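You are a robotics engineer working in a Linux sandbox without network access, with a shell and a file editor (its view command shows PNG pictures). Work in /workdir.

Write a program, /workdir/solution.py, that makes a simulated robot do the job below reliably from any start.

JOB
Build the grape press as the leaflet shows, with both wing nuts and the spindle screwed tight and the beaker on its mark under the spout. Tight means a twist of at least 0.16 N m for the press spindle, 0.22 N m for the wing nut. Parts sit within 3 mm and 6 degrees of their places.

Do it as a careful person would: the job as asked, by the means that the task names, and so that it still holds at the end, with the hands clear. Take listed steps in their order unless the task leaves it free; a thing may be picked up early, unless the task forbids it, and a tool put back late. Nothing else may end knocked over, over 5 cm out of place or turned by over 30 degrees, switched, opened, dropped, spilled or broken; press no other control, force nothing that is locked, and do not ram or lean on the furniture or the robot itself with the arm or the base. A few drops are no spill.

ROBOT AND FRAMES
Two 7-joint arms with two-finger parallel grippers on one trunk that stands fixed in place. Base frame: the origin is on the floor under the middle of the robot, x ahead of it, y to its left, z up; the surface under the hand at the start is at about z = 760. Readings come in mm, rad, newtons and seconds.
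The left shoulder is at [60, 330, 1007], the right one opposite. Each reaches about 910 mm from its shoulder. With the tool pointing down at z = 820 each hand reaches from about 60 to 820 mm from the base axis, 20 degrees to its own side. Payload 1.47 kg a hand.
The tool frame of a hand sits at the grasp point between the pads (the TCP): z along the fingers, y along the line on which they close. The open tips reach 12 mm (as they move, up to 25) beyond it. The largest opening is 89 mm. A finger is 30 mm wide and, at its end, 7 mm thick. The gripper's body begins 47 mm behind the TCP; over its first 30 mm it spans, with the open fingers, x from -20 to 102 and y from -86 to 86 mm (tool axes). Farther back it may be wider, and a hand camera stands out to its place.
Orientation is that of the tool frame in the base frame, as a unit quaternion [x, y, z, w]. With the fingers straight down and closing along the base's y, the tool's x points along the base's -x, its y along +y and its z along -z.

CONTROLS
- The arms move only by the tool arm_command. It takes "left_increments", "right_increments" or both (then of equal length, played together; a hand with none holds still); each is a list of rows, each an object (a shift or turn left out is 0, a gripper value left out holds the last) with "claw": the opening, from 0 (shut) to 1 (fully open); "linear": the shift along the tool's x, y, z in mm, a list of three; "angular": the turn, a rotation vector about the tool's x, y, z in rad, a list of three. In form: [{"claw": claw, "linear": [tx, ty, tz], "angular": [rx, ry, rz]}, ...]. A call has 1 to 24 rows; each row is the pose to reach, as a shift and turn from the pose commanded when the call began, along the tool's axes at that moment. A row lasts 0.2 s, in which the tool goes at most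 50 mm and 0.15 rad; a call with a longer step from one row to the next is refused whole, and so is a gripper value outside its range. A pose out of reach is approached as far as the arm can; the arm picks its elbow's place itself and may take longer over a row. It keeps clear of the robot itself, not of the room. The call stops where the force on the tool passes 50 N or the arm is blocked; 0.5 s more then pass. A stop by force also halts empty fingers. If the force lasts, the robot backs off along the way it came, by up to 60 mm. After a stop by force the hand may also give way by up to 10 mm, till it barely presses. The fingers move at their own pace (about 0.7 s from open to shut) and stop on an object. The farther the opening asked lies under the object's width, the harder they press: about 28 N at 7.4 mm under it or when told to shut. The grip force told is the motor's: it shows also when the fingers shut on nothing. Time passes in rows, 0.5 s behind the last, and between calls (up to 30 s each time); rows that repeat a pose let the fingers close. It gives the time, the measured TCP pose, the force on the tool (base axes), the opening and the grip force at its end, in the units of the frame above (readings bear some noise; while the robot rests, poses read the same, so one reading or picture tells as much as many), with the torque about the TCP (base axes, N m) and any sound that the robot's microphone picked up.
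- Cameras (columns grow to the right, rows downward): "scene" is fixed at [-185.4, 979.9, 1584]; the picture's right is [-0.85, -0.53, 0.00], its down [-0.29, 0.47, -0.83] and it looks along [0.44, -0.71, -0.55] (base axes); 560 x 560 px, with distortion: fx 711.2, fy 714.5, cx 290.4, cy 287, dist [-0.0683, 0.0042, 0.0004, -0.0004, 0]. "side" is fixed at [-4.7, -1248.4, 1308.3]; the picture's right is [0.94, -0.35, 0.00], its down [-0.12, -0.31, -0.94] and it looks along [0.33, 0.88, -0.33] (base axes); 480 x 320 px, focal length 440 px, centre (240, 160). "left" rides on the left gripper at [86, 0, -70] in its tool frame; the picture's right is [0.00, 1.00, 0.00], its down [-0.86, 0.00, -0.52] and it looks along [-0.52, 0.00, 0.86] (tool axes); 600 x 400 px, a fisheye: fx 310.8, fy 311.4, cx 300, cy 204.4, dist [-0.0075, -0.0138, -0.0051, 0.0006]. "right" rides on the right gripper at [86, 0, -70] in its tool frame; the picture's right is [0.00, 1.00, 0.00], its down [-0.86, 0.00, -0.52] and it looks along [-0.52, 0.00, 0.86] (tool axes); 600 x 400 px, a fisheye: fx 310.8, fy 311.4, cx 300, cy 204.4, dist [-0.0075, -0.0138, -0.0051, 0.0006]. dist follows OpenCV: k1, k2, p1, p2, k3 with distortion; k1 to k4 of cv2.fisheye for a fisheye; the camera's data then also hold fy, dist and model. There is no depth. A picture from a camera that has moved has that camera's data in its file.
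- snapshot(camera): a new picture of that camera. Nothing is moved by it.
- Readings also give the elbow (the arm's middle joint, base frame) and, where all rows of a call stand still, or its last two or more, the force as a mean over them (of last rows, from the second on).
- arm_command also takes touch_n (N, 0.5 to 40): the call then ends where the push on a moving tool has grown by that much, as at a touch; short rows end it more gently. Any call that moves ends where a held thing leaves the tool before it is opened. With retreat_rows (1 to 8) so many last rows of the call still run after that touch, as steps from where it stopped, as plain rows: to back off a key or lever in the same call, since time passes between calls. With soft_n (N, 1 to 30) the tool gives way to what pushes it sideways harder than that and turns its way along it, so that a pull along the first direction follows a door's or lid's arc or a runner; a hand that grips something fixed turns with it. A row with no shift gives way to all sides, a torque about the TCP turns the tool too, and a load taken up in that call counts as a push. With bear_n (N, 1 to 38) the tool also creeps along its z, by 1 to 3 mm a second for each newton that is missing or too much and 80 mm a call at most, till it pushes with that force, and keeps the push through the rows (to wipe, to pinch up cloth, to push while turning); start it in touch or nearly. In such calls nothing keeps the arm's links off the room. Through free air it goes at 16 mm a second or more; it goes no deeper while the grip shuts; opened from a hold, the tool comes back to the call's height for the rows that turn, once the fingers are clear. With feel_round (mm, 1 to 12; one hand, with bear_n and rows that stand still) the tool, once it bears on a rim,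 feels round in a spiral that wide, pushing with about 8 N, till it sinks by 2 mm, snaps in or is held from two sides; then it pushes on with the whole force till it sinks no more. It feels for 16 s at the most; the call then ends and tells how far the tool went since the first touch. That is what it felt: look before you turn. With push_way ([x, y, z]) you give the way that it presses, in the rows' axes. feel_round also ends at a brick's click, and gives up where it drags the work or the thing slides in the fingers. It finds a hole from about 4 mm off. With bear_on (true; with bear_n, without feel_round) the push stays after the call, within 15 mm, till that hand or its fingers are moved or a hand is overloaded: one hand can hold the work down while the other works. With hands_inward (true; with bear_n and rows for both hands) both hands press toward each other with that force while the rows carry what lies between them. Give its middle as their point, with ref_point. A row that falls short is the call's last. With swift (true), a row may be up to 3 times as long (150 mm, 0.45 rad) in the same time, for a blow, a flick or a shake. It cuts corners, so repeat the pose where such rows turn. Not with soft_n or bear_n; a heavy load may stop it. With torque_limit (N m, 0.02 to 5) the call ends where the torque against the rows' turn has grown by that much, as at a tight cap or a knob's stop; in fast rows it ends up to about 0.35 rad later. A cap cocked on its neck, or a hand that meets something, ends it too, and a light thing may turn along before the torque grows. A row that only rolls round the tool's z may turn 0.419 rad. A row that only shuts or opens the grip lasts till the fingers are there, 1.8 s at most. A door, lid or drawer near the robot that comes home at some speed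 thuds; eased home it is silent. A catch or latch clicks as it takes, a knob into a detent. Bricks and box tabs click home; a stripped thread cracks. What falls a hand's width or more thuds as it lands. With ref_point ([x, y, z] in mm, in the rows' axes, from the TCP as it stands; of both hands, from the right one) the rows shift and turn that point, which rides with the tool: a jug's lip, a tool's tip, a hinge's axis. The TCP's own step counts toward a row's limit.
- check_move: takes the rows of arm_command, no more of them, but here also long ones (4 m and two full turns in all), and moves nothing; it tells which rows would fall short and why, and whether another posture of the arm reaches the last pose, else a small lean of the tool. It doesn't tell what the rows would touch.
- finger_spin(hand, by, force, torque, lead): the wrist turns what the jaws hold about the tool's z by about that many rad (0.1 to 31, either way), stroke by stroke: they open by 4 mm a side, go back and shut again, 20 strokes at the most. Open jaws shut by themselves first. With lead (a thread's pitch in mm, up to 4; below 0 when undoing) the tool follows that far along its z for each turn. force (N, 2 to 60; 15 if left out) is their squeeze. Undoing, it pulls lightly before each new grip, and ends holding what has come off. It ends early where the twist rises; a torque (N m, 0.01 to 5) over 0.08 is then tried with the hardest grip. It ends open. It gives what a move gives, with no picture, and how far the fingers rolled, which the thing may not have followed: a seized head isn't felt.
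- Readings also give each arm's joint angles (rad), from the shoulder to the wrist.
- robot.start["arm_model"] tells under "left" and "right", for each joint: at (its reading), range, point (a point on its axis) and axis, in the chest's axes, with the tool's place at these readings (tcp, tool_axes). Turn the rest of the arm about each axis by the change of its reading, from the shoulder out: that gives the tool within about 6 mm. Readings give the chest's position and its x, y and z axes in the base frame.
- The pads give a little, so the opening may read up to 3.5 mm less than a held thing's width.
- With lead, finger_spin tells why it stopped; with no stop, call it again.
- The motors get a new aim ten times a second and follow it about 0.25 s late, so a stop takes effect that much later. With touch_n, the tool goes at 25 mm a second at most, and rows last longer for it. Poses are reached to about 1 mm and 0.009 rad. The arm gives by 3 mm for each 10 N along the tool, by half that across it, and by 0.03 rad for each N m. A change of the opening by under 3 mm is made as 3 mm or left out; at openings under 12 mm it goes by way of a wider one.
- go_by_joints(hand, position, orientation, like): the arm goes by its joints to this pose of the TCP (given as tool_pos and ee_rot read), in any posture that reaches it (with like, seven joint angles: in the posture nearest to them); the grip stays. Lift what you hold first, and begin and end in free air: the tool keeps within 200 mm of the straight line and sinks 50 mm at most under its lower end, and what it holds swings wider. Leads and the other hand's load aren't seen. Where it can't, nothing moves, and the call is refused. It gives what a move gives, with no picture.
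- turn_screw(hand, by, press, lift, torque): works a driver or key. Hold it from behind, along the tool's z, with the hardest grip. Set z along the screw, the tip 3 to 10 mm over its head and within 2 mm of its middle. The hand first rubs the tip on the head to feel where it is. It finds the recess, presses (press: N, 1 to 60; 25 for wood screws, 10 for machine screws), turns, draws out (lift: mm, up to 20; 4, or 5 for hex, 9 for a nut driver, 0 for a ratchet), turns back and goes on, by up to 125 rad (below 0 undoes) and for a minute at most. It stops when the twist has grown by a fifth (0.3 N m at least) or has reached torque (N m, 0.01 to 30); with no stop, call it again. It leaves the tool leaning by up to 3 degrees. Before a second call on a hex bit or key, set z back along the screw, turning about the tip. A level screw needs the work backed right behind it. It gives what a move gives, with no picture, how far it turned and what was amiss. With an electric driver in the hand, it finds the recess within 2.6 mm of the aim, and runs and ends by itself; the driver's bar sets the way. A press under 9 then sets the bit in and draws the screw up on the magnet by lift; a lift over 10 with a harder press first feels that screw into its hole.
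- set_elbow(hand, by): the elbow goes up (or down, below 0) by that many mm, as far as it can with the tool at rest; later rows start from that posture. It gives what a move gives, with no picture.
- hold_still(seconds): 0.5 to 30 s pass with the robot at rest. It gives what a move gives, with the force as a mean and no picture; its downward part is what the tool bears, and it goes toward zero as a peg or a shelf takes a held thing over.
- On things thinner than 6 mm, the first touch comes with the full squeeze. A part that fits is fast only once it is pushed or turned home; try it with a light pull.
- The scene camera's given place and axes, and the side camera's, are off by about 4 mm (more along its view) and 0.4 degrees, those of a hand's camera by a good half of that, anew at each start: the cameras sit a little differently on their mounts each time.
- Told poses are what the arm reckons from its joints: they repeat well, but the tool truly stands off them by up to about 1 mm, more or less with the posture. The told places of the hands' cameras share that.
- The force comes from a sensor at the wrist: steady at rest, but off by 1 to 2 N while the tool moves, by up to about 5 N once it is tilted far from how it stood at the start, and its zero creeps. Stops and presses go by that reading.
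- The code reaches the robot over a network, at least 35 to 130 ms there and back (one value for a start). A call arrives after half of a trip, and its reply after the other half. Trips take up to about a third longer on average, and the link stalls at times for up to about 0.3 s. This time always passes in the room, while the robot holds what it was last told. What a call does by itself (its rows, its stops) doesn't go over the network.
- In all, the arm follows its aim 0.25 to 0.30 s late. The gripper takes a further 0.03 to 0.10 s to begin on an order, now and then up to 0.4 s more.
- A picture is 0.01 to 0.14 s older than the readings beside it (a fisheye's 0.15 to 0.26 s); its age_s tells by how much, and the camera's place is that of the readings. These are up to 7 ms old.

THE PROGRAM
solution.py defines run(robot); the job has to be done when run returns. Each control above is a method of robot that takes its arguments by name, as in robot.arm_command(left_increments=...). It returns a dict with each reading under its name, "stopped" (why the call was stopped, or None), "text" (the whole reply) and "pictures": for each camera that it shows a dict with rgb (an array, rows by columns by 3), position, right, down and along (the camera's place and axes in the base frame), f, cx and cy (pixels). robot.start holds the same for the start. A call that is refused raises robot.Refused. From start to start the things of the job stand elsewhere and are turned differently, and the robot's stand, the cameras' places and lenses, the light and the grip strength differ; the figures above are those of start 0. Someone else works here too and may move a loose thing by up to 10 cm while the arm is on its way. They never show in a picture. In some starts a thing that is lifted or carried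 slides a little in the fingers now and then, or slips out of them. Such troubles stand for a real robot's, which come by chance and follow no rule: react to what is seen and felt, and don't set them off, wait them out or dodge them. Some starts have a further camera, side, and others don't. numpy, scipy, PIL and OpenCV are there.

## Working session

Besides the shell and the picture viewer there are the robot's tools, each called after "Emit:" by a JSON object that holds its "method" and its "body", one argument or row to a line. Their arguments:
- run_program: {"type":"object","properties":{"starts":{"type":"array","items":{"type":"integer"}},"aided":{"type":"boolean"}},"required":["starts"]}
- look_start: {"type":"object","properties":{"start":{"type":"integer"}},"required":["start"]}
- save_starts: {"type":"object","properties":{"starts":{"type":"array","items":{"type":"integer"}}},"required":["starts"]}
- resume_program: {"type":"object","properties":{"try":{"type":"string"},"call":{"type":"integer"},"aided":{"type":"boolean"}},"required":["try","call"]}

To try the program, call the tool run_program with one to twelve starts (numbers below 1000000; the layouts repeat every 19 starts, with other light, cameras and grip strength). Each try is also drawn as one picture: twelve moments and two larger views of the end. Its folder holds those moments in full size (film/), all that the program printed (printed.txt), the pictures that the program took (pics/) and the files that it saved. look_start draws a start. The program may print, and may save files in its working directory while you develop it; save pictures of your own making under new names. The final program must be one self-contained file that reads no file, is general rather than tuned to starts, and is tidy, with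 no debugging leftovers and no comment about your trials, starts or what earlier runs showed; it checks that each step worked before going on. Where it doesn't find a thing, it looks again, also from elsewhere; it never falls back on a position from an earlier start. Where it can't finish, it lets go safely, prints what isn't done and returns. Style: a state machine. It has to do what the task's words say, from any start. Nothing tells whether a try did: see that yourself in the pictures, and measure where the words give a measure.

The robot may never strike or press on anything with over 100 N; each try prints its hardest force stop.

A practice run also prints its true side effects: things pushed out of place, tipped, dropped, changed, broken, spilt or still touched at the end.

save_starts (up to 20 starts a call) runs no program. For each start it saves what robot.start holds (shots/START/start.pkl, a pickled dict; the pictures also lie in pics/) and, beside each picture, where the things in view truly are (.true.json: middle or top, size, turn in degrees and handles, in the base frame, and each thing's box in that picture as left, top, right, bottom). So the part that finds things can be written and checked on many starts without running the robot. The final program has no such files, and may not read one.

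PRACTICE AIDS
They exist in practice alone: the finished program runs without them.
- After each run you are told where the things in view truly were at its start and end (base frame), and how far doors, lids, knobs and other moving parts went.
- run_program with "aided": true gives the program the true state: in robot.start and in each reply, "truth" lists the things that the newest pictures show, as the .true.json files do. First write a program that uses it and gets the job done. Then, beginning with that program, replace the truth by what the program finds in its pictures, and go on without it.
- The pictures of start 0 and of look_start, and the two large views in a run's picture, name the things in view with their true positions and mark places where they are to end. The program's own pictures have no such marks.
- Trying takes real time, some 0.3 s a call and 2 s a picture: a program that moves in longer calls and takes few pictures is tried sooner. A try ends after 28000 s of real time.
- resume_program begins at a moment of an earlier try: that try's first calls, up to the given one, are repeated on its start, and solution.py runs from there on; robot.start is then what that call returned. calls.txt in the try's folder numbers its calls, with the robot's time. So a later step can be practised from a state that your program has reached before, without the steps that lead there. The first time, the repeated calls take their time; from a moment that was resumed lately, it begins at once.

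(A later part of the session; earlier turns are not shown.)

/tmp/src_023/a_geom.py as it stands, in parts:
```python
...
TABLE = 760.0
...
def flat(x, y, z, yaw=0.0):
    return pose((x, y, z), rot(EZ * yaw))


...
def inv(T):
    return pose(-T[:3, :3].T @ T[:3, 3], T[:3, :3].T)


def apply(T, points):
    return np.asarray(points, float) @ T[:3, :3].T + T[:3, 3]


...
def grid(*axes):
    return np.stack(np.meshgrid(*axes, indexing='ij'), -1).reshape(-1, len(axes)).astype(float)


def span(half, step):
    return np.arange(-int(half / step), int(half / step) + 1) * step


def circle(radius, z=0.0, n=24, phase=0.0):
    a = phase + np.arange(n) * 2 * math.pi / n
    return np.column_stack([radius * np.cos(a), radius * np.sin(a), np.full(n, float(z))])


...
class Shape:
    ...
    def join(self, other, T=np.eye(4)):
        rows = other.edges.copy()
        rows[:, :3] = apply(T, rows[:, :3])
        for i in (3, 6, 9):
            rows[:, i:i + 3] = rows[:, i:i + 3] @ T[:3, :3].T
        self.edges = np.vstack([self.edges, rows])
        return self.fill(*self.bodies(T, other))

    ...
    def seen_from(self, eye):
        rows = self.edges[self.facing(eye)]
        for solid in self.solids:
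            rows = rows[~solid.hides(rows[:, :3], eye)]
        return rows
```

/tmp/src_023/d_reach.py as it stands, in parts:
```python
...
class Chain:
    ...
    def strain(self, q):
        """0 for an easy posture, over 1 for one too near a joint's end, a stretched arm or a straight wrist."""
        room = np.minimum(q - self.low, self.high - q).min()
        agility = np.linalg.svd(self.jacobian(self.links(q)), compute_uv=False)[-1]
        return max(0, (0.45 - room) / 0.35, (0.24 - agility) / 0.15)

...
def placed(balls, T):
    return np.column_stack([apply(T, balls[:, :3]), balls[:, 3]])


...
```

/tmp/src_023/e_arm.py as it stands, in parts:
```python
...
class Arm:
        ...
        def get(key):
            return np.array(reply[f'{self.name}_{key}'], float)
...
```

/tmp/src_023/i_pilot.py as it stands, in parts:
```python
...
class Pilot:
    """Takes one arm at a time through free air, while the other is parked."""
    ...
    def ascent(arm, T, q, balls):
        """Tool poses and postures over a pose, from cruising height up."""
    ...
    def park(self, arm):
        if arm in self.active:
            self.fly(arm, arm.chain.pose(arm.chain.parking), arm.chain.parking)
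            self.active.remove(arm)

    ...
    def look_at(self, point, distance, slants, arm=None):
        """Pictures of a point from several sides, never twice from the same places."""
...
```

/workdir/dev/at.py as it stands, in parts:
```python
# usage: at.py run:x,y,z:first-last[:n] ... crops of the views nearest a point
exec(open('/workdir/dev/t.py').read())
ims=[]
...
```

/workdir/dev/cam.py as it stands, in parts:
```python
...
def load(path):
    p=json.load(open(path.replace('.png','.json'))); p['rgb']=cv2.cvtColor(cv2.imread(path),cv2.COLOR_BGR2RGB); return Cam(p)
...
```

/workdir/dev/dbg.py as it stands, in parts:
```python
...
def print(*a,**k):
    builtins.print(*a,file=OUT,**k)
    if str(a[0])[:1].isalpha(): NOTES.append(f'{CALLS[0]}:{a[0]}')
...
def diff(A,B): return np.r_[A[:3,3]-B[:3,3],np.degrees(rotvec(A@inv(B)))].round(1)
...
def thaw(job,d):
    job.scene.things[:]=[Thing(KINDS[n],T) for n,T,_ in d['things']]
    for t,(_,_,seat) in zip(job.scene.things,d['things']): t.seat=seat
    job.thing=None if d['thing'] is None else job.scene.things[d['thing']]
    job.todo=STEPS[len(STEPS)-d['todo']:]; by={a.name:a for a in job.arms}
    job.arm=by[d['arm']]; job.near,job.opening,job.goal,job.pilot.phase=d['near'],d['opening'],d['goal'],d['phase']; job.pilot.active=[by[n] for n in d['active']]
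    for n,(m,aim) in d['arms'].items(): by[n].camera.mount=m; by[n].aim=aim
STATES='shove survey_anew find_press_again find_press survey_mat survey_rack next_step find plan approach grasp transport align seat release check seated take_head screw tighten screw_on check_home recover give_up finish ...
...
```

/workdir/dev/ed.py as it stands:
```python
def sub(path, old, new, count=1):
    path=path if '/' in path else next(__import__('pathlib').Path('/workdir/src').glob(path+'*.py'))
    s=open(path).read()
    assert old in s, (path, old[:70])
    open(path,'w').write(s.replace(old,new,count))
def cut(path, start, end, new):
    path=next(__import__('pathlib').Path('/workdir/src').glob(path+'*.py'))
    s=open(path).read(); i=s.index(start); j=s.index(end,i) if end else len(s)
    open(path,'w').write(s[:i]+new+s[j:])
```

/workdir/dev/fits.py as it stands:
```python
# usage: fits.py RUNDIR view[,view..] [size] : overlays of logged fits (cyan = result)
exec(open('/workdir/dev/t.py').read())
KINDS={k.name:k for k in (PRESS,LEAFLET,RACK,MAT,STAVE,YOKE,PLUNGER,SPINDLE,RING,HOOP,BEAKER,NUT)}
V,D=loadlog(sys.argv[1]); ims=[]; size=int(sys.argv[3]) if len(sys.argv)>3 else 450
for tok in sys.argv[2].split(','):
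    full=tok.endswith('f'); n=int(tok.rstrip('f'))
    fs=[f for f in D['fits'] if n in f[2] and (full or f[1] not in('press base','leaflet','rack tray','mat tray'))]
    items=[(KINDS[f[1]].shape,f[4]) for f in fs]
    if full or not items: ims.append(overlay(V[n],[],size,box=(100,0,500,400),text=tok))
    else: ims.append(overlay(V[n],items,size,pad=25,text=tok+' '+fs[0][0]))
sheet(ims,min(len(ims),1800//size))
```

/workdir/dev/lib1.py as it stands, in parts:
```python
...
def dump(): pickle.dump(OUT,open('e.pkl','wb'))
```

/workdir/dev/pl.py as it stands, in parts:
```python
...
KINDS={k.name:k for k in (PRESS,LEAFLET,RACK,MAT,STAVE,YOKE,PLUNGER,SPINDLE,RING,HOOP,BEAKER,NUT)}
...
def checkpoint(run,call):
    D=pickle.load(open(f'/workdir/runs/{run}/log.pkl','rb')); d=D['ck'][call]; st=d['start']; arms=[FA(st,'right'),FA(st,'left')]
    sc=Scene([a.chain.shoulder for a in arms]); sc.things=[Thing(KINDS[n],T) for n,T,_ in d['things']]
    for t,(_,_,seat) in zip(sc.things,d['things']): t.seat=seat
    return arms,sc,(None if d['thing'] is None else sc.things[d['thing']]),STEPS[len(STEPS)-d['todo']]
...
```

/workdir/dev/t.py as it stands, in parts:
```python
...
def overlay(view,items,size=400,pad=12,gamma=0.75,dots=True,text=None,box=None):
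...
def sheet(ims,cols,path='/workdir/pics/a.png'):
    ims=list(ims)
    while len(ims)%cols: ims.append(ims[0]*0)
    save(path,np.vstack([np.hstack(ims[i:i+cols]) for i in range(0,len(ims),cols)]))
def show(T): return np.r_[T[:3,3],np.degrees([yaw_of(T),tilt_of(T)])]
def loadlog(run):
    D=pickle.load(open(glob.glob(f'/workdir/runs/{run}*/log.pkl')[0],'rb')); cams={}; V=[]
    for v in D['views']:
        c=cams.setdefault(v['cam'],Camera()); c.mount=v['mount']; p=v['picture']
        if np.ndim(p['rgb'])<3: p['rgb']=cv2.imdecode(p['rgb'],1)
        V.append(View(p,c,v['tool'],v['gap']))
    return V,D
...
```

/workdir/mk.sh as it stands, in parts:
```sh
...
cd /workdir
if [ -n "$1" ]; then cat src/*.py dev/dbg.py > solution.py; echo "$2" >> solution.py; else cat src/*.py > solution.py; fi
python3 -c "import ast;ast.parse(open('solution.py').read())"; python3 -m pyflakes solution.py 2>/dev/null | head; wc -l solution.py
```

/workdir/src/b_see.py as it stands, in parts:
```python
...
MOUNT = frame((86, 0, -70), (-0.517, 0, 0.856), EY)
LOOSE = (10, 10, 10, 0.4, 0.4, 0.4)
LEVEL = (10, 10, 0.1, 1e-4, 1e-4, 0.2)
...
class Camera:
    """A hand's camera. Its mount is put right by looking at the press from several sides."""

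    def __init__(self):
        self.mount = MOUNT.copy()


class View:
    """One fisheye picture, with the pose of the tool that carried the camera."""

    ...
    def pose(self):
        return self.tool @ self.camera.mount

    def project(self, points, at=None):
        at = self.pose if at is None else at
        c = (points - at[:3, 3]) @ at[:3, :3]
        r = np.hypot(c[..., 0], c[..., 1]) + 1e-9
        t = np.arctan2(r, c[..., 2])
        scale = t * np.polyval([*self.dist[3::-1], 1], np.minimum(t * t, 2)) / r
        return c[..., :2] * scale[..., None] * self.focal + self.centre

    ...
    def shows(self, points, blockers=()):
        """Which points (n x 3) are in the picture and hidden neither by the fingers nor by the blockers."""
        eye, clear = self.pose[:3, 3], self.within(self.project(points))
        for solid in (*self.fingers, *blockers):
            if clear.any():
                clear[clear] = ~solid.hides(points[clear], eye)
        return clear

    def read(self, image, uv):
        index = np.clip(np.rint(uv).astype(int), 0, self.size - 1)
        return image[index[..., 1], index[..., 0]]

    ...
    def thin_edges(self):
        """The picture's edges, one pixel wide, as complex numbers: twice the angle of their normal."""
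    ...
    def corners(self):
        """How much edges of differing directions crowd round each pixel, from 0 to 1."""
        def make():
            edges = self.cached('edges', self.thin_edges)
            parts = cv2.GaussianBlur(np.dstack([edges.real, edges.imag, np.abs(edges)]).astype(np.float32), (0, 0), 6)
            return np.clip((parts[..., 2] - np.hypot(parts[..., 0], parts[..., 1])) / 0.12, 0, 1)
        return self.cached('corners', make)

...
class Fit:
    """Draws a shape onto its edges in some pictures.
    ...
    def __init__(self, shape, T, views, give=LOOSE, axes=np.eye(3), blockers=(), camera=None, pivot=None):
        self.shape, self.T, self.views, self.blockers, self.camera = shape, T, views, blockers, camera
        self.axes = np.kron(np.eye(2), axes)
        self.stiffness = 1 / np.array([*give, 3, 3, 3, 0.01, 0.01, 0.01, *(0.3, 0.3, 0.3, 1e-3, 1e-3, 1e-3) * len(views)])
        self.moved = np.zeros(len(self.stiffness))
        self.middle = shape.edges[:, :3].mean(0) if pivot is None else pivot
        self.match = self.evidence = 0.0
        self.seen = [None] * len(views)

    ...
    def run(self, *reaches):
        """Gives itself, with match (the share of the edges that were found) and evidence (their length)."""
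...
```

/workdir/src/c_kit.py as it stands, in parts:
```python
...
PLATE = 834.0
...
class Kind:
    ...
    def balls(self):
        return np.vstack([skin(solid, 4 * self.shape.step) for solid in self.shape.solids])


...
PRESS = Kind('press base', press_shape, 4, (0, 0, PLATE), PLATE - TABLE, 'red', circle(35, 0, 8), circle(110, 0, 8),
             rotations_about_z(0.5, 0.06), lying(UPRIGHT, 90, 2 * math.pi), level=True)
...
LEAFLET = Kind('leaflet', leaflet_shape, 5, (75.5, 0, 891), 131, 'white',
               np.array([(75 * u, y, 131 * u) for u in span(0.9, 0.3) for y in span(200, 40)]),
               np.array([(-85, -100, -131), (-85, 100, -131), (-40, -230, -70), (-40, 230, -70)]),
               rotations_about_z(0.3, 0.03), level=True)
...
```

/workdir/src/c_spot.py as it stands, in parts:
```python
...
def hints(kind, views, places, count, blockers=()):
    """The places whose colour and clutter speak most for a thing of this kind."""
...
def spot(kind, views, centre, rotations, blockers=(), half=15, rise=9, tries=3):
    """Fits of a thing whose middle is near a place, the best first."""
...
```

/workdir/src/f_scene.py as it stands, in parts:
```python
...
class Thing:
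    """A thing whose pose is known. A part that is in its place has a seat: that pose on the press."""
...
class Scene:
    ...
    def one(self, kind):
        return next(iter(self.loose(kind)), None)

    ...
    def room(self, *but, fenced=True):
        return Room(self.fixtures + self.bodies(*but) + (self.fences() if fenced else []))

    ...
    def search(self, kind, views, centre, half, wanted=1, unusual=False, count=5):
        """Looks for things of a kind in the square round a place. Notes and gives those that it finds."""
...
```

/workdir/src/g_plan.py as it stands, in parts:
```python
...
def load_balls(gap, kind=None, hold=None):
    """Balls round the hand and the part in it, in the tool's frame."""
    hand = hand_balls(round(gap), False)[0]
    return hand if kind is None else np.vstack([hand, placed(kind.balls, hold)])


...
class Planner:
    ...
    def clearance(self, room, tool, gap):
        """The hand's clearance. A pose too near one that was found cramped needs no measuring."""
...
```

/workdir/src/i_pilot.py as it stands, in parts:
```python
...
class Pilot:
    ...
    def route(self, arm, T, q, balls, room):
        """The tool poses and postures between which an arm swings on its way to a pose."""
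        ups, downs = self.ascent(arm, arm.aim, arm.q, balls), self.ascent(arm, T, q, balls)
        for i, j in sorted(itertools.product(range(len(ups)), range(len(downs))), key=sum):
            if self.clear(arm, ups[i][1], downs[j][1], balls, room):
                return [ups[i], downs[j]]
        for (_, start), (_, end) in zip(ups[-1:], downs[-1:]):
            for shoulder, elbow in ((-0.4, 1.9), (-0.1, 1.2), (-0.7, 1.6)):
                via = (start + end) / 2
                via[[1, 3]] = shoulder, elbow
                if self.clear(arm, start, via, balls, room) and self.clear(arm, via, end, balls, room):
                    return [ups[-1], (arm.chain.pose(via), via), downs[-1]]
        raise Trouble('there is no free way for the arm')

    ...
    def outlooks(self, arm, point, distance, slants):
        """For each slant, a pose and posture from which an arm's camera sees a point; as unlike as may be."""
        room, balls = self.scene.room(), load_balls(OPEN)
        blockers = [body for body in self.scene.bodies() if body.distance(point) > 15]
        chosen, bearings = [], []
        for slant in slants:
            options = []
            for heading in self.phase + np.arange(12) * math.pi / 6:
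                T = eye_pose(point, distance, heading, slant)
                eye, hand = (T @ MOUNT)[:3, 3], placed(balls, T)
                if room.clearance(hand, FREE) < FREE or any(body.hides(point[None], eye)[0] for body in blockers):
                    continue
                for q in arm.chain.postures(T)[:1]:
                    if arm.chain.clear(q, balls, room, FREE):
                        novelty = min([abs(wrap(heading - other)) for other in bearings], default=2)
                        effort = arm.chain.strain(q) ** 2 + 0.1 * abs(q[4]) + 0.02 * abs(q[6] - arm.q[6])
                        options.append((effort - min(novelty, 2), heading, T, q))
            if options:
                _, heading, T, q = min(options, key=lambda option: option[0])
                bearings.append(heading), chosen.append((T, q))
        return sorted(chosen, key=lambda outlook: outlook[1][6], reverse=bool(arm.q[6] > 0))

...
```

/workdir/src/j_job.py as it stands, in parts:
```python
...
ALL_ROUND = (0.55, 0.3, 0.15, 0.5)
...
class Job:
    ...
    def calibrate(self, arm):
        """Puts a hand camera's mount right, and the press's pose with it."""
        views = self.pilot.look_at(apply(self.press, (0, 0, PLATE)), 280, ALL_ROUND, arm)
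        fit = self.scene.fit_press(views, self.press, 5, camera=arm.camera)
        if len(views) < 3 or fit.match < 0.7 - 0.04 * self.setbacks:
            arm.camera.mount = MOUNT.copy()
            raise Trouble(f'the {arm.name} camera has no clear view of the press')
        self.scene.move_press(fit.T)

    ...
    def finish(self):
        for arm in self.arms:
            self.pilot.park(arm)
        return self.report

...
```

```bash
cd /workdir; head -24 runs/025_start70/log.txt | cut -c1-200; python3 dev/fits.py 025_start70 0f,1f,2f,3f 450; for s in 73 77; do grep -n -B14 -m1 "no free way" runs/025_start$s/log.txt | cut -c1-220; done
```

```text
[0 t0 r0] find_press 
    search press base v[0, 1] {'count': 3} 0.6s []
    search press base v[0, 1] {'count': 3} 0.6s []
    search press base v[0, 1, 2, 3] {'count': 3} 1.0s []
    search press base v[2, 3, 4, 5] {'count': 3} 1.0s []
stave, find_press: the press base is nowhere to be seen
[29 t40 r37] find_press 
    search press base v[8, 9] {'count': 3} 0.6s []
    search press base v[8, 9] {'count': 3} 0.6s []
    search press base v[8, 9] {'count': 3} 0.6s []
    search press base v[8, 9, 10, 11] {'count': 3} 1.3s []
stave, find_press: the press base is nowhere to be seen
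[47 t70 r65] find_press 
    search press base v[14, 15] {'count': 3} 0.6s []
    search press base v[14, 15] {'count': 3} 0.5s []
    search press base v[14, 15] {'count': 3} 0.5s []
    search press base v[14, 15, 16, 17] {'count': 3} 1.2s []
stave, find_press: the press base is nowhere to be seen
[65 t98 r91] find_press 
    search press base v[20, 21] {'count': 3} 0.7s []
    search press base v[20, 21] {'count': 3} 0.6s []
    search press base v[20, 21, 22, 23] {'count': 3} 1.0s []
    search press base v[22, 23, 24, 25] {'count': 3} 1.1s []
stave, find_press: the press base is nowhere to be seen
202-[345 t526 r437] approach 
203-    rec lower hoop v[66] m0.65 e216 d[ 0.3  0.3 -0.3  0.  -0.  -0. ]
204-[353 t540 r444] grasp 
205-    feel free [ 0.   0.1 -0.1] F[-0.2  0.8 -0.3]
206-    shut 8.0 F[-0.5  1.   0.2]
207-    load [-0.2  0.3 -1.2]
208-DROP lower hoop u0.45 [  47.  -71. 1082.]
209-    shut 0.0 F[-0.3  1.  -0.1]
210-lower hoop, transport: injected
211-SAMPLE lower hoop [423.0, -98.0, 837.0] [499. -92. 770.]
212-[365 t556 r456] next_step === 11 top ring
213-[365 t556 r456] plan 
214-    right w7 c0.48/0.21 0>0 final [ 482. -272.  780.]
215-[365 t556 r456] approach 
216:top ring, approach: there is no free way for the arm
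271-[563 t787 r640] grasp 
272-    feel free [-0.3  0.9  0.6] F[-2.1  0.6  1.8]
273-    feel touch [-0.5 -0.2  2.2] F[-0.5  0.4  0.1]
274-    shut 51.3 F[-3.   2.   0.8]
275-    load [ 0.1 -0.2 -1.5]
276-DROP spindle u0.72 [  39.  138. 1093.]
277-    ! 572 ['heard: thud']
278-    shut 0.0 F[ 0.4 -0.3  1.1]
279-spindle, transport: injected
280-SAMPLE spindle [] [528.  13. 770.]
281-[576 t809 r659] next_step === 17 beaker
282-[576 t809 r659] plan 
283-    right w48 c0.23/0.23 0>0 final [ 516. -524.  790.]
284-[576 t809 r660] approach 
285:beaker, approach: there is no free way for the arm
```

View /workdir/pics/a.png

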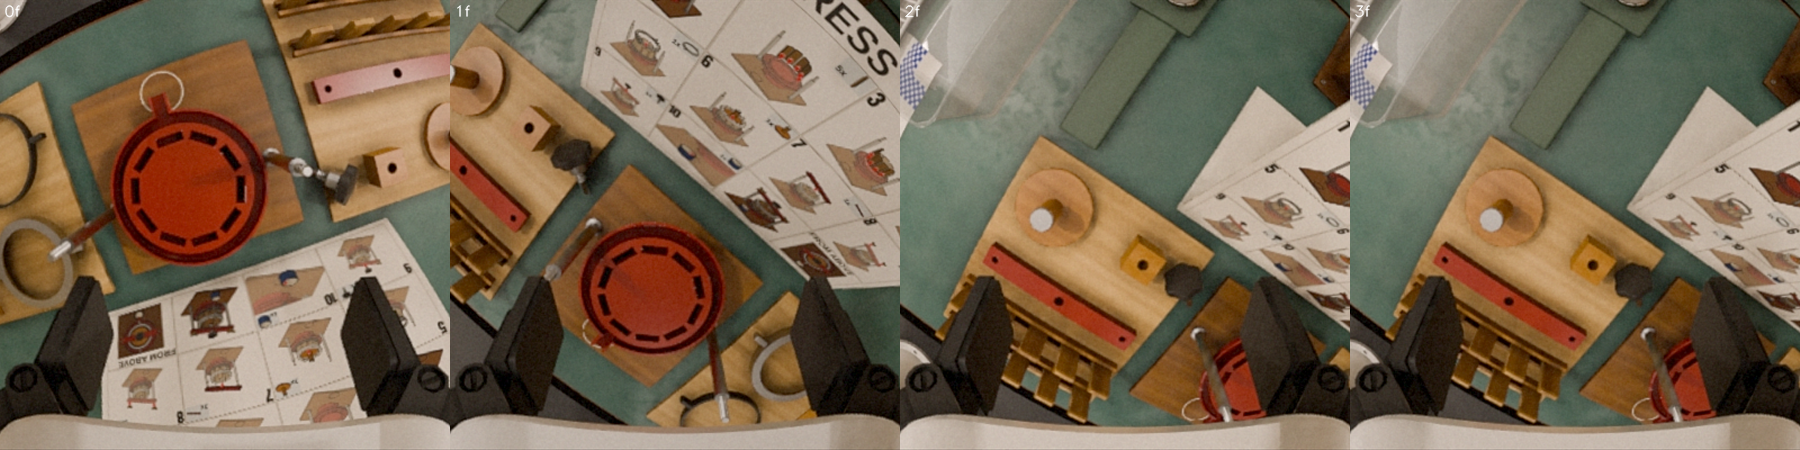

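```bash
cd /workdir; cat > /tmp/d1.py <<'E'
exec(open('/workdir/dev/t.py').read())
V,D=loadlog('025_start70')
for vs in ([0,1],[8,9],[14,15]):
    views=[V[i] for i in vs]; kind=PRESS
    xy=np.array([520,-100])+grid(span(250,12),span(250,12)); places=np.column_stack([xy,np.full(len(xy),TABLE+kind.height)])
    for p in hints(kind,views,places,3):
        f=spot(kind,views,p,kind.usual,half=42,tries=1); print(vs,p,[(show(x.T),round(x.match,2)) for x in f])
    f=Fit(PRESS.shape,flat(453,-120,0),views,LEVEL).run(5,4,3,2); print('true',show(f.T),f.match)
sheet([overlay(V[i],[(PRESS.shape,f.T)],600) for i in (14,15)]+[overlay(V[0],[],600,box=(100,0,500,400))],3)
E
OPENBLAS_NUM_THREADS=1 python3 /tmp/d1.py; grep -h "press press base" runs/02[345]*/log.txt | grep -E "v\[[0-9]+, [0-9]+, [0-9]+, [0-9]+\]" | awk '{print $8}' | sort | uniq -c | tr '\n' ' '
```

```text
[0, 1] [ 448. -124.  834.] [(array([ 454.58, -118.44,   -0.2 ,   -0.29,    0.  ]), 0.4)]
[0, 1] [472. -76. 834.] [(array([ 455.15, -116.78,   -0.13,   -0.12,    0.  ]), 0.39)]
[0, 1] [ 508. -124.  834.] [(array([ 465.75, -120.33,    0.02,   -0.45,    0.  ]), 0.29)]
true [ 453.55 -118.76   -0.18   -0.15    0.  ] 0.3689816645959916
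[8, 9] [ 460. -124.  834.] [(array([ 454.82, -120.79,   -0.29,    0.03,    0.  ]), 0.46)]
[8, 9] [484. -76. 834.] [(array([ 455.5 , -120.04,   -0.2 ,    0.09,    0.  ]), 0.4)]
[8, 9] [ 412. -148.  834.] [(array([ 454.59, -121.07,   -0.2 ,    0.1 ,    0.  ]), 0.39)]
true [ 454.58 -121.1    -0.15    0.04    0.  ] 0.37643516239855274
[14, 15] [ 460. -124.  834.] [(array([ 454.69, -120.7 ,   -0.31,   -0.22,    0.  ]), 0.49)]
[14, 15] [484. -76. 834.] [(array([ 456.09, -119.05,   -0.13,    1.47,    0.  ]), 0.36)]
[14, 15] [ 436. -172.  834.] [(array([ 455.63, -126.93,   -0.1 ,    0.11,    0.  ]), 0.34)]
true [ 454.54 -120.8    -0.2     0.      0.  ] 0.39658014424003546
      1 m0.78       2 m0.79       2 m0.80       1 m0.82       1 m0.83       1 m0.84       5 m0.85       4 m0.86       7 m0.87       5 m0.88      11 m0.89      12 m0.90       8 m0.91 
```

```bash
cd /workdir; python3 - <<'E'
exec(open('/workdir/dev/ed.py').read())
sub('b_','''    """A hand's camera. Its mount is put right by looking at the press from several sides."""

    def __init__(self):
        self.mount = MOUNT.copy()
''','''    """A hand's camera. Its mount is put right by looking at the press from several sides.

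    give: how far (mm, rad) a picture may have been taken off the pose that is reckoned for it.
    """

    def __init__(self, give=UNTRIED):
        self.mount, self.give = MOUNT.copy(), give
''')
sub('b_','LOOSE = (10,','UNTRIED = (3, 3, 3, 0.01, 0.01, 0.01)\nSTEADY = (0.3, 0.3, 0.3, 1e-3, 1e-3, 1e-3)\nLOOSE = (10,')
sub('b_','self.stiffness = 1 / np.array([*give, 3, 3, 3, 0.01, 0.01, 0.01, *(0.3, 0.3, 0.3, 1e-3, 1e-3, 1e-3) * len(views)])','self.stiffness = 1 / np.concatenate([give, UNTRIED, *(view.camera.give for view in views)])')
sub('j_','''        views = self.pilot.look_at(apply(self.press, (0, 0, PLATE)), 280, ALL_ROUND, arm)
''','''        arm.camera = Camera(STEADY)
        views = self.pilot.look_at(apply(self.press, (0, 0, PLATE)), 280, ALL_ROUND, arm)
''')
sub('j_','            arm.camera.mount = MOUNT.copy()\n','            arm.camera = Camera()\n')
s=open('dev/t.py').read().replace("c=cams.setdefault(v['cam'],Camera())","c=cams.setdefault(v['cam'],Camera(STEADY))"); open('dev/t.py','w').write(s)
s=open('dev/dbg.py').read().replace("by[n].camera.mount=m;","by[n].camera=Camera(STEADY); by[n].camera.mount=m;"); open('dev/dbg.py','w').write(s)
E
cat > /tmp/d2.py <<'E'
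exec(open('/workdir/dev/t.py').read())
for run in sorted(glob.glob('/workdir/runs/02[35]*/log.pkl')):
    D=pickle.load(open(run,'rb')); out=[]
    for give in (STEADY,UNTRIED):
        cam=Camera(give); views=[View(dict(v['picture'],rgb=cv2.imdecode(v['picture']['rgb'],1)),cam,v['tool'],v['gap']) for v in D['views'][:2]]
        ref={n:T for n,T,_ in list(D['ck'].values())[0]['things']} if D['ck'] else {}
        c=np.array([520,-100])
        for kind,half in ((PRESS,250),(LEAFLET,130)):
            xy=c+grid(span(half,12),span(half,12)); places=np.column_stack([xy,np.full(len(xy),TABLE+kind.height)])
            fits=[f for p in hints(kind,views,places,3) for f in spot(kind,views,p,kind.usual,half=42,tries=1)]
            f=max(fits,key=lambda f:f.evidence); out.append('%.2f %s'%(f.match,diff(f.T,ref.get(kind.name,f.T))[[0,1,5]].round(1))); c=f.T[:2,3]+(240,-50)
    print(run[-19:-8],' | '.join(out),diff(D['views'][-1]['mount'],MOUNT).round(1),flush=True)
E
OPENBLAS_NUM_THREADS=1 timeout -s INT 550 python3 /tmp/d2.py
```

```text
023_start31 0.82 [-1.9 -0.3  0.3] | 0.86 [-0.2 -3.8  0.1] | 0.83 [-1.6  0.4  0.2] | 0.88 [ 0.9 -5.1 -0. ] [-1.9  1.   0.2 -0.3  0.2  0.1]
023_start32 0.81 [-1.2 -1.   0.1] | 0.75 [0. 0. 0.] | 0.81 [-0.9 -0.   0.2] | 0.98 [-1.   2.   0.1] [ 1.5  1.8  1.4 -0.1  0.1  0.1]
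023_start33 0.83 [-2.3  0.8  0.2] | 0.77 [0. 0. 0.] | 0.84 [-2.2 -0.2  0.2] | 0.98 [-2.4  0.8  0. ] [-1.9  0.6 -1.4 -0.1 -0.1  0.1]
023_start34 0.83 [-0.1 -0.3  0.5] | 0.96 [0. 0. 0.] | 0.83 [ 0.2 -0.4  0.5] | 0.97 [-1.3  2.5 -0.1] [ 1.   0.9 -1.1 -0.2  0.   0.4]
023_start35 0.81 [ 0.9 -0.6  0.4] | 0.69 [0. 0. 0.] | 0.84 [ 1.5 -1.4  0.2] | 0.98 [-1.6 -3.8 -0.2] [ 0.6 -2.8 -0.7 -0.2  0.   0.3]
023_start36 0.80 [-2.8  1.7  0.2] | 0.78 [0. 0. 0.] | 0.80 [-3.5  1.8  0.1] | 0.80 [ 2.  -0.8  0.1] [-2.1  0.6 -0.7 -0.2 -0.1  0. ]
023_start37 0.87 [-0.3  1.4  0.3] | 0.85 [0. 0. 0.] | 0.89 [-0.4  2.1  0.3] | 0.94 [-1.1  0.5  0.2] [-0.8 -0.9  0.9 -0.2 -0.   0.3]
023_start43 0.68 [0.3 0.6 0.4] | 0.97 [0. 0. 0.] | 0.77 [ 0.5 -0.2  0.3] | 0.97 [ 0.5 -0.  -0. ] [ 0.2 -1.7 -4.4 -0.1  0.   0.3]
023_start45 0.78 [-2.3 -0.7  0.1] | 0.88 [0. 0. 0.] | 0.80 [-2.5 -0.6  0.2] | 0.98 [-2.4 -0.1 -0. ] [-0.1  3.1 -0.4  0.   0.2  0.2]
023_start46 0.84 [-1.4  0.3  0.5] | 0.74 [0. 0. 0.] | 0.84 [-0.8  0.3  0.4] | 0.98 [ -1.2 -23.7  -0.1] [-0.2  0.8 -1.9 -0.4 -0.   0.3]
023_start48 0.82 [-0.7  0.2  0.3] | 0.90 [0. 0. 0.] | 0.83 [-0.5  0.4  0.3] | 0.95 [ 0.8 -4.8  0.1] [ 1.3  0.4 -1.5 -0.1 -0.   0.2]
023_start58 0.85 [-1.1  0.   0.1] | 0.87 [0. 0. 0.] | 0.86 [-2.1 -0.6  0.1] | 0.98 [-3.3  2.5  0. ] [ 0.9 -0.7 -1.5  0.1 -0.2  0.2]
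025_start70 0.40 [0. 0. 0.] | 0.78 [0. 0. 0.] | 0.81 [0. 0. 0.] | 0.94 [0. 0. 0.] [0. 0. 0. 0. 0. 0.]
025_start71 0.85 [-1.5 -1.3  0.1] | 0.74 [0. 0. 0.] | 0.85 [-1.3 -1.   0. ] | 0.99 [-2.2  4.5 -0. ] [ 0.6 -0.6  0.5 -0.2  0.2  0. ]
025_start72 0.77 [-1.9  1.8  0.3] | 0.92 [0. 0. 0.] | 0.82 [-0.8  1.1  0.3] | 0.95 [-5.3  4.3 -0.1] [-4.5  0.1  0.6 -0.4 -0.   0.1]
025_start73 0.76 [-0.3  0.7  0.3] | 0.75 [0. 0. 0.] | 0.83 [-1.2  0.7  0.3] | 0.74 [ 3.9 -3.2 -0.1] [-1.   0.  -4.3 -0.4  0.1  0.1]
025_start74 0.76 [-3.2 -2.4 -0.2] | 0.92 [ 1.  -5.4 -0. ] | 0.77 [-3.4 -2.2 -0.1] | 0.97 [-1.9  0.5 -0.2] [ 2.1  1.8  1.  -0.1  0.1 -0.3]
025_start75 0.84 [-2.3 -0.6  0.1] | 0.79 [0. 0. 0.] | 0.84 [-1.9 -0.3  0. ] | 0.94 [-1.   1.   0.4] [ 1.7  1.3  0.8 -0.2 -0.  -0.1]
025_start76 0.81 [ 0.2  1.2 -0. ] | 0.71 [0. 0. 0.] | 0.82 [ 0.9  0.8 -0. ] | 0.98 [ 0.7 -0.8  0.2] [-1.5 -0.3  1.1  0.  -0.1 -0. ]
025_start77 0.82 [-1.2 -0.3  0.2] | 0.93 [0. 0. 0.] | 0.83 [-1.  -0.2  0.2] | 0.98 [-4.   7.4 -0.2] [-0.5 -1.   0.8 -0.3  0.1  0. ]
025_start78 0.74 [-1.7  0.4  0.3] | 0.76 [0. 0. 0.] | 0.76 [-0.9  0.2  0.2] | 0.98 [-0.4  1.1 -0.1] [-2.  -0.1 -1.5 -0.4  0.   0.1]
025_start79 0.80 [-1.2  0.7  0.4] | 0.88 [0. 0. 0.] | 0.82 [0.  0.8 0.3] | 0.96 [-0.6  0.1 -0.1] [-1.8 -0.9 -3.1 -0.4  0.1  0.2]
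```

```bash
cd /workdir; cat > /tmp/d3.py <<'E'
exec(open('/workdir/dev/pl.py').read())
for run,call,name in (('025_start73',365,'right'),('025_start77',576,'left')):
    arms,sc,th,step=checkpoint(run,call); D=pickle.load(open(f'/workdir/runs/{run}/log.pkl','rb')); print(D['ck'][call]['active'])
    name=D['ck'][call]['active'][0]
    r=[t for t in D['trace'] if t[0]<=call and t[3] and 'left_tool_pos' in t[3]][-1][3]; arm=[a for a in arms if a.name==name][0]
    arm.q=np.array(r[name+'_joint angles']); arm.aim=D['ck'][call]['arms'][name][1]; balls=load_balls(r[name+'_finger_gap']); room=sc.room()
    print(run,show(arm.aim),arm.q,'strain',arm.chain.strain(arm.q),show(sc.one(LEAFLET).T))
    ups=Pilot.ascent(arm,arm.aim,arm.q,balls)
    for T,q in ups:
        h=placed(balls,T); b=arm.chain.balls(q); print('  ',T[2,3].round(0),'hand %.0f arm %.0f other %.0f strain %.2f'%(room.clearance(h,50),room.clearance(b,50),arm.chain.other_arm.clearance(np.vstack([b,h]),50),arm.chain.strain(q)))
E
OPENBLAS_NUM_THREADS=1 timeout -s INT 550 python3 /tmp/d3.py
```

```text
['left']
025_start73 [ 498.73  -91.6  1133.01 -151.94  179.93] [ 0.74  0.75  0.07  0.45 -0.05  1.93 -1.87] strain 1.478731370176291 [590.72 -11.55   0.04   1.66   0.  ]
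['right']
025_start77 [ 526.25   20.89 1142.35 -170.12  170.79] [ 0.7   0.78  0.06  0.37 -0.21  2.06 -2.66] strain 1.5309844659588223 [ 652.34 -125.1     0.01    0.09    0.  ]
```

```bash
cd /workdir; python3 - <<'E'
exec(open('/workdir/dev/ed.py').read())
sub('i_','''        ups, downs = self.ascent(arm, arm.aim, arm.q, balls), self.ascent(arm, T, q, balls)
''','''        ups, downs = self.ascent(arm, arm.aim, arm.q, balls) or [(arm.aim, arm.q)], self.ascent(arm, T, q, balls)
''')
sub('i_','''        chosen, bearings = [], []
''','''        chosen, bearings, headings = [], [], list(self.phase + np.arange(12) * math.pi / 6)
''')
sub('i_','for heading in self.phase + np.arange(12) * math.pi / 6:','for heading in headings:')
sub('i_','bearings.append(heading), chosen.append((T, q))','headings.remove(heading), bearings.append(heading), chosen.append((T, q))')
sub('j_','''            self.pilot.park(arm)
        return self.report''','''            with contextlib.suppress(Trouble, self.robot.Refused):
                self.pilot.park(arm)
        return self.report''')
E
mkdir -p /tmp/ds; cat > dev/mkds.py <<'E'
import pickle,glob,sys,numpy as np
for run in sorted(glob.glob(f'/workdir/runs/{sys.argv[1]}*/log.pkl')):
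    D=pickle.load(open(run,'rb'))
    for i,s in enumerate(D['samples']):
        if not s['A']: continue
        s=dict(s); tr={}
        for n in s['A']+s['B']:
            for t in D['views'][n]['truth'] or []: tr[t['name'],tuple(np.round(np.array(t['centre'])/4))]=t
        s['truth']=list(tr.values()); s['A']=[D['views'][n] for n in s['A']]; s['B']=[D['views'][n] for n in s['B']]
        name=f"{run[-10:-8]}_{i:02d}_{s['kind'].split()[-1]}"; pickle.dump(s,open(f'/tmp/ds/{name}.pkl','wb'))
        t=s['true']; print(name,len(s['A']),len(s['B']),t and (t['centre'],t['tilt'],round(np.hypot(*(t['centre'][:2]-s['near'][:2])))),end='; ')
    print()
E
python3 dev/mkds.py 025 | sed 's/\.0//g; s/np.float64//g'; du -sh /tmp/ds
```

```text
71_00_stave 3 3 ([448, 98, 774], 90, 68); 71_01_stave 3 3 ([278, 220, 808], 0, 6); 71_02_hoop 3 3 ([325, -315, 778], 0, 78); 71_03_ring 3 3 ([482, -324, 779], 0, 79); 71_04_plunger 3 3 ([491, 324, 808], 0, 1); 71_05_yoke 3 3 ([503, 35, 827], 84, 48); 71_06_nut 3 0 []; 71_07_nut 3 0 []; 71_08_spindle 3 0 []; 71_09_beaker 3 3 ([307, -85, 790], 0, 3); 
72_00_stave 3 3 ([483, 66, 792], 90, 37); 72_01_stave 3 3 ([378, 66, 808], 0, 1); 72_02_stave 3 3 ([433, 118, 808], 0, 1); 72_03_stave 3 3 ([498, 15, 776], 92, 60); 72_04_stave 3 3 ([426, 144, 790], 90, 57); 72_05_stave 3 3 ([350, 227, 782], 119, 64); 72_07_ring 3 3 ([582, -369, 779], 0, 79); 72_09_yoke 3 3 ([564, 53, 786], 90, 19); 72_10_nut 3 0 []; 72_11_nut 3 0 []; 72_12_spindle 3 0 []; 72_13_beaker 3 3 ([425, -132, 790], 0, 14); 
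73_00_stave 3 3 ([340, 156, 790], 90, 12); 73_01_stave 3 3 ([282, 158, 808], 0, 1); 73_02_stave 3 3 ([280, 210, 808], 0, 2); 73_03_stave 3 3 ([385, 115, 770], 90, 45); 
74_00_stave 3 1 ([587, 14, 776], 91, 41); 74_01_stave 3 3 ([483, 170, 808], 0, 3); 74_03_stave 3 3 ([517, 6, 776], 93, 50); 74_04_hoop 3 3 ([460, -347, 778], 0, 77); 74_05_ring 3 3 ([606, -356, 779], 0, 30); 74_06_plunger 3 0 ([972, 110, 790], 120, 350); 74_07_yoke 3 3 ([543, 170, 779], 0, 1); 74_08_nut 3 0 []; 74_09_nut 3 0 []; 74_10_spindle 3 0 []; 74_11_beaker 3 3 ([620, -528, 790], 0, 7); 
75_01_stave 3 3 ([324, -34, 808], 0, 1); 75_03_stave 3 3 ([324, 18, 808], 0, 2); 75_04_stave 3 3 ([478, -76, 772], 97, 56); 75_05_stave 3 3 ([325, 70, 808], 0, 2); 75_07_stave 3 3 ([325, 121, 808], 0, 1); 75_08_stave 3 3 ([380, 122, 784], 90, 52); 75_09_hoop 3 3 ([494, -348, 826], 49, 59); 75_10_ring 3 3 ([571, -436, 779], 0, 53); 75_11_plunger 3 3 ([528, -46, 795], 111, 81); 75_12_yoke 3 3 ([440, 69, 779], 0, 0); 75_13_nut 3 0 []; 75_14_nut 3 0 []; 75_15_spindle 3 0 []; 75_16_beaker 3 3 ([356, -237, 790], 0, 11); 
76_01_stave 3 3 ([476, 165, 774], 90, 128); 76_03_stave 3 3 ([396, 132, 781], 64, 24); 76_04_stave 3 3 ([333, 322, 808], 0, 5); 76_05_stave 2 3 ([278, 321, 808], 0, 3); 76_06_hoop 3 3 ([327, -274, 778], 0, 79); 76_07_ring 3 3 ([496, -134, 781], 1, 3); 76_08_plunger 3 3 ([497, 270, 829], 44, 41); 76_09_yoke 3 3 ([393, 271, 784], 2, 1); 76_10_nut 3 0 []; 76_11_nut 3 0 []; 76_12_spindle 3 0 []; 76_13_beaker 3 3 ([488, -410, 790], 0, 1); 
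77_00_stave 3 3 ([350, 104, 784], 90, 50); 77_01_stave 3 3 ([458, 57, 826], 0, 3); 77_02_stave 3 3 ([387, 159, 808], 0, 1); 77_04_stave 3 3 ([421, 136, 784], 90, 53); 77_05_stave 3 3 ([386, 312, 780], 101, 50); 77_06_hoop 3 3 ([376, -377, 778], 0, 79); 77_07_ring 1 3 ([574, -131, 820], 51, 127); 77_08_plunger 3 3 ([587, 179, 825], 27, 17); 77_09_yoke 3 3 ([447, 158, 779], 0, 0); 77_10_nut 3 0 []; 77_11_nut 3 0 []; 
78_01_stave 3 3 ([278, 107, 808], 0, 9); 78_02_stave 3 3 ([278, 168, 808], 0, 3); 78_03_stave 3 3 ([427, 91, 808], 0, 4); 78_04_stave 3 3 ([329, 152, 790], 90, 20); 78_05_stave 3 3 ([308, 314, 810], 48, 31); 78_06_stave 3 3 ([276, 324, 808], 4, 2); 78_07_hoop 3 3 ([288, -306, 778], 0, 0); 78_08_ring 3 3 ([483, -325, 779], 0, 80); 78_09_plunger 3 3 ([516, 236, 825], 29, 19); 78_11_nut 3 0 []; 78_12_nut 3 0 []; 78_13_spindle 3 0 []; 78_14_beaker 3 3 ([310, -73, 790], 0, 10); 
79_00_stave 3 3 ([333, 66, 808], 0, 0); 79_01_stave 3 3 ([547, -26, 764], 90, 110); 79_02_stave 3 3 ([335, 117, 808], 0, 1); 79_04_stave 3 3 ([339, 221, 808], 0, 5); 79_05_stave 3 3 ([390, 230, 792], 90, 16); 79_06_stave 3 3 ([391, 23, 779], 65, 19); 79_07_hoop 3 3 ([289, -364, 778], 0, 85); 79_08_ring 3 3 ([452, -367, 779], 0, 31); 79_09_plunger 3 3 ([576, 80, 795], 112, 167); 79_10_yoke 3 3 ([398, 169, 779], 0, 1); 79_11_nut 3 0 []; 79_12_nut 3 0 []; 79_13_spindle 3 0 []; 79_14_beaker 3 3 ([291, -122, 790], 0, 10); 
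186M	/tmp/ds
```

```bash
cd /workdir; cat > dev/ds.py <<'E'
exec(open('/workdir/dev/pl.py').read())
def sample(path):
    s=pickle.load(open(path if '/' in path else f'/tmp/ds/{path}.pkl','rb')); d=s['ck']; st=d['start']
    sh=[apply(pose(st['chest position']),st['arm_model'][n]['point'][0]) for n in('right','left')]
    sc=Scene(sh); sc.things=[Thing(KINDS[n],T) for n,T,_ in d['things']]
    for t,(_,_,seat) in zip(sc.things,d['things']): t.seat=seat
    def views(vs):
        out=[]
        for v in vs:
            cam=Camera(STEADY); cam.mount=v['mount']; out.append(View(dict(v['picture'],rgb=cv2.imdecode(v['picture']['rgb'],1)),cam,v['tool'],v['gap']))
        return out
    return s,sc,KINDS[s['kind']],views(s['A']),views(s['B'])
def boxmid(kind,T): return apply(T,(kind.corners.min(0)+kind.corners.max(0))/2)
def error(s,kind,T):
    c=[t for t in s['truth'] if t['name'].split()[-1]==kind.name.split()[-1]]
    return min([math.dist(t['centre'],boxmid(kind,T)) for t in c],default=np.nan)
def names(pat): return [os.path.basename(p)[:-4] for p in sorted(glob.glob(f'/tmp/ds/{pat}.pkl'))]
def usual_place(s): 
    t=s['true']; return bool(t) and t['tilt']<6 and (s['kind']!='stave' or abs(t['centre'][2]-808)<1)
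E
cat > /tmp/v1.py <<'E'
exec(open('/workdir/dev/ds.py').read())
for name in names(sys.argv[1]):
    s,sc,kind,A,B=sample(name)
    if usual_place(s): continue
    out=[]
    for views,c in ((A,s['near']),(B,s['aim'])):
        if len(views)<2: out.append('-'); continue
        t=time.time(); r=sc.search(kind,views,c,130) or sc.search(kind,views,c,130,unusual=True)
        for x in r: sc.things.remove(x)
        out.append(('%.0f'%error(s,kind,r[0].T) if r else 'none')+' (%.0fs)'%(time.time()-t))
    print(name,*out,end='; ',flush=True)
E
(OPENBLAS_NUM_THREADS=1 timeout -s INT 570 python3 /tmp/v1.py '7[1-5]*' > /tmp/o1 2>&1 &  OPENBLAS_NUM_THREADS=1 timeout -s INT 570 python3 /tmp/v1.py '7[6-9]*' > /tmp/o2 2>&1; wait); cat /tmp/o1 /tmp/o2 | cut -c1-3000
```

```text
71_00_stave 63 (1s) none (5s); 71_05_yoke 31 (49s) none (43s); 71_06_nut nan (4s) -; 71_07_nut nan (4s) -; 71_08_spindle nan (2s) -; 72_00_stave none (5s) none (5s); 72_03_stave 22 (1s) none (4s); 72_04_stave 2 (1s) 1 (1s); 72_05_stave 2 (1s) 1 (1s); 72_09_yoke 1 (42s) 1 (39s); 72_10_nut none (7s) -; 72_11_nut nan (3s) -; 72_12_spindle nan (2s) -; 73_00_stave 1 (1s) none (5s); 73_03_stave none (5s) none (5s); 74_00_stave 1 (5s) -; 74_03_stave none (5s) none (4s); 74_06_plunger none (3s) -; 74_08_nut nan (4s) -; 74_09_nut nan (4s) -; 74_10_spindle nan (7s) -; 75_04_stave none (4s) none (5s); 75_08_stave none (5s) none (5s); 75_09_hoop none (19s) none (19s); 75_11_plunger none (3s) none (3s); 75_13_nut none (7s) -; 75_14_nut nan (3s) -; 75_15_spindle nan (2s) -; 76_01_stave 63 (1s) none (6s); 76_03_stave none (5s) none (5s); 76_08_plunger none (3s) none (3s); 76_10_nut nan (4s) -; 76_11_nut nan (4s) -; 76_12_spindle none (6s) -; 77_00_stave 44 (1s) 39 (1s); 77_01_stave none (6s) none (5s); 77_04_stave none (5s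) none (5s); 77_05_stave none (5s) 1 (1s); 77_07_ring - none (16s); 77_08_plunger 1 (3s) 1 (3s); 77_10_nut nan (4s) -; 77_11_nut nan (4s) -; 78_04_stave 2 (1s) 2 (1s); 78_05_stave 46 (1s) 2 (1s); 78_09_plunger none (3s) 1 (3s); 78_11_nut nan (3s) -; 78_12_nut none (7s) -; 78_13_spindle nan (2s) -; 79_01_stave none (4s) none (5s); 79_05_stave 36 (1s) none (5s); 79_06_stave none (5s) none (5s); 79_09_plunger none (3s) none (3s); 79_11_nut nan (4s) -; 79_12_nut nan (3s) -; 79_13_spindle nan (2s) -; 
```

```bash
cd /workdir; cat > /tmp/f1.py <<'E'
exec(open('/workdir/dev/ds.py').read())
def known(view,things):
    mask=np.zeros((*view.size[::-1],8),np.uint8); eye=view.pose[:3,3]
    for th in things:
        rows=th.kind.shape.seen_from(apply(inv(th.T),eye)); P=apply(th.T,rows[:,:3]); W=rows[:,3:6]@th.T[:3,:3].T
        keep=view.shows(P,[b for o in things if o is not th for b in o.bodies]); P,W=P[keep],W[keep]
        uv=view.project(P[:,None]+W[:,None]*np.linspace(-.5,.5,5)[:,None]*th.kind.shape.step)
        d=(uv[:,-1]-uv[:,0])@(1,1j); b=np.angle(-d*d)*8/(2*np.pi)
        u,v=np.clip(np.rint(uv),0,view.size-1).astype(int).transpose(2,0,1)
        for k in (np.floor(b),np.ceil(b)): mask[v,u,k.astype(int)[:,None]%8]=1
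    return cv2.dilate(mask,cv2.getStructuringElement(cv2.MORPH_ELLIPSE,(5,5)))
ims=[]
for name in sys.argv[1:]:
    s,sc,kind,A,B=sample(name); V=(B or A)[0]; t=time.time(); m=known(V,sc.things); print(time.time()-t)
    E=V.thin_edges(); b=np.rint(np.angle(E)*8/(2*np.pi)).astype(int)%8; ex=np.take_along_axis(m,b[...,None],2)[...,0]>0
    im=(V.rgb*0.7).astype(np.uint8); a=np.abs(E)[...,None]; im=(im*(1-a)+a*np.where(ex[...,None],(0,90,255),(255,255,255))).astype(np.uint8)
    if s['true']: cv2.circle(im,tuple(V.project(np.array(s['true']['centre'])).astype(int).tolist()),4,(0,255,0),-1)
    ims.append(im)
sheet(ims,3)
E
OPENBLAS_NUM_THREADS=1 python3 /tmp/f1.py 71_00_stave 73_03_stave 74_03_stave 75_08_stave 77_00_stave 79_05_stave 76_03_stave 79_06_stave 77_04_stave
```

```text
0.0623166561126709
0.03962373733520508
0.06361865997314453
0.03493356704711914
0.06368255615234375
0.03645586967468262
0.043383121490478516
0.046905517578125
0.04787731170654297
```

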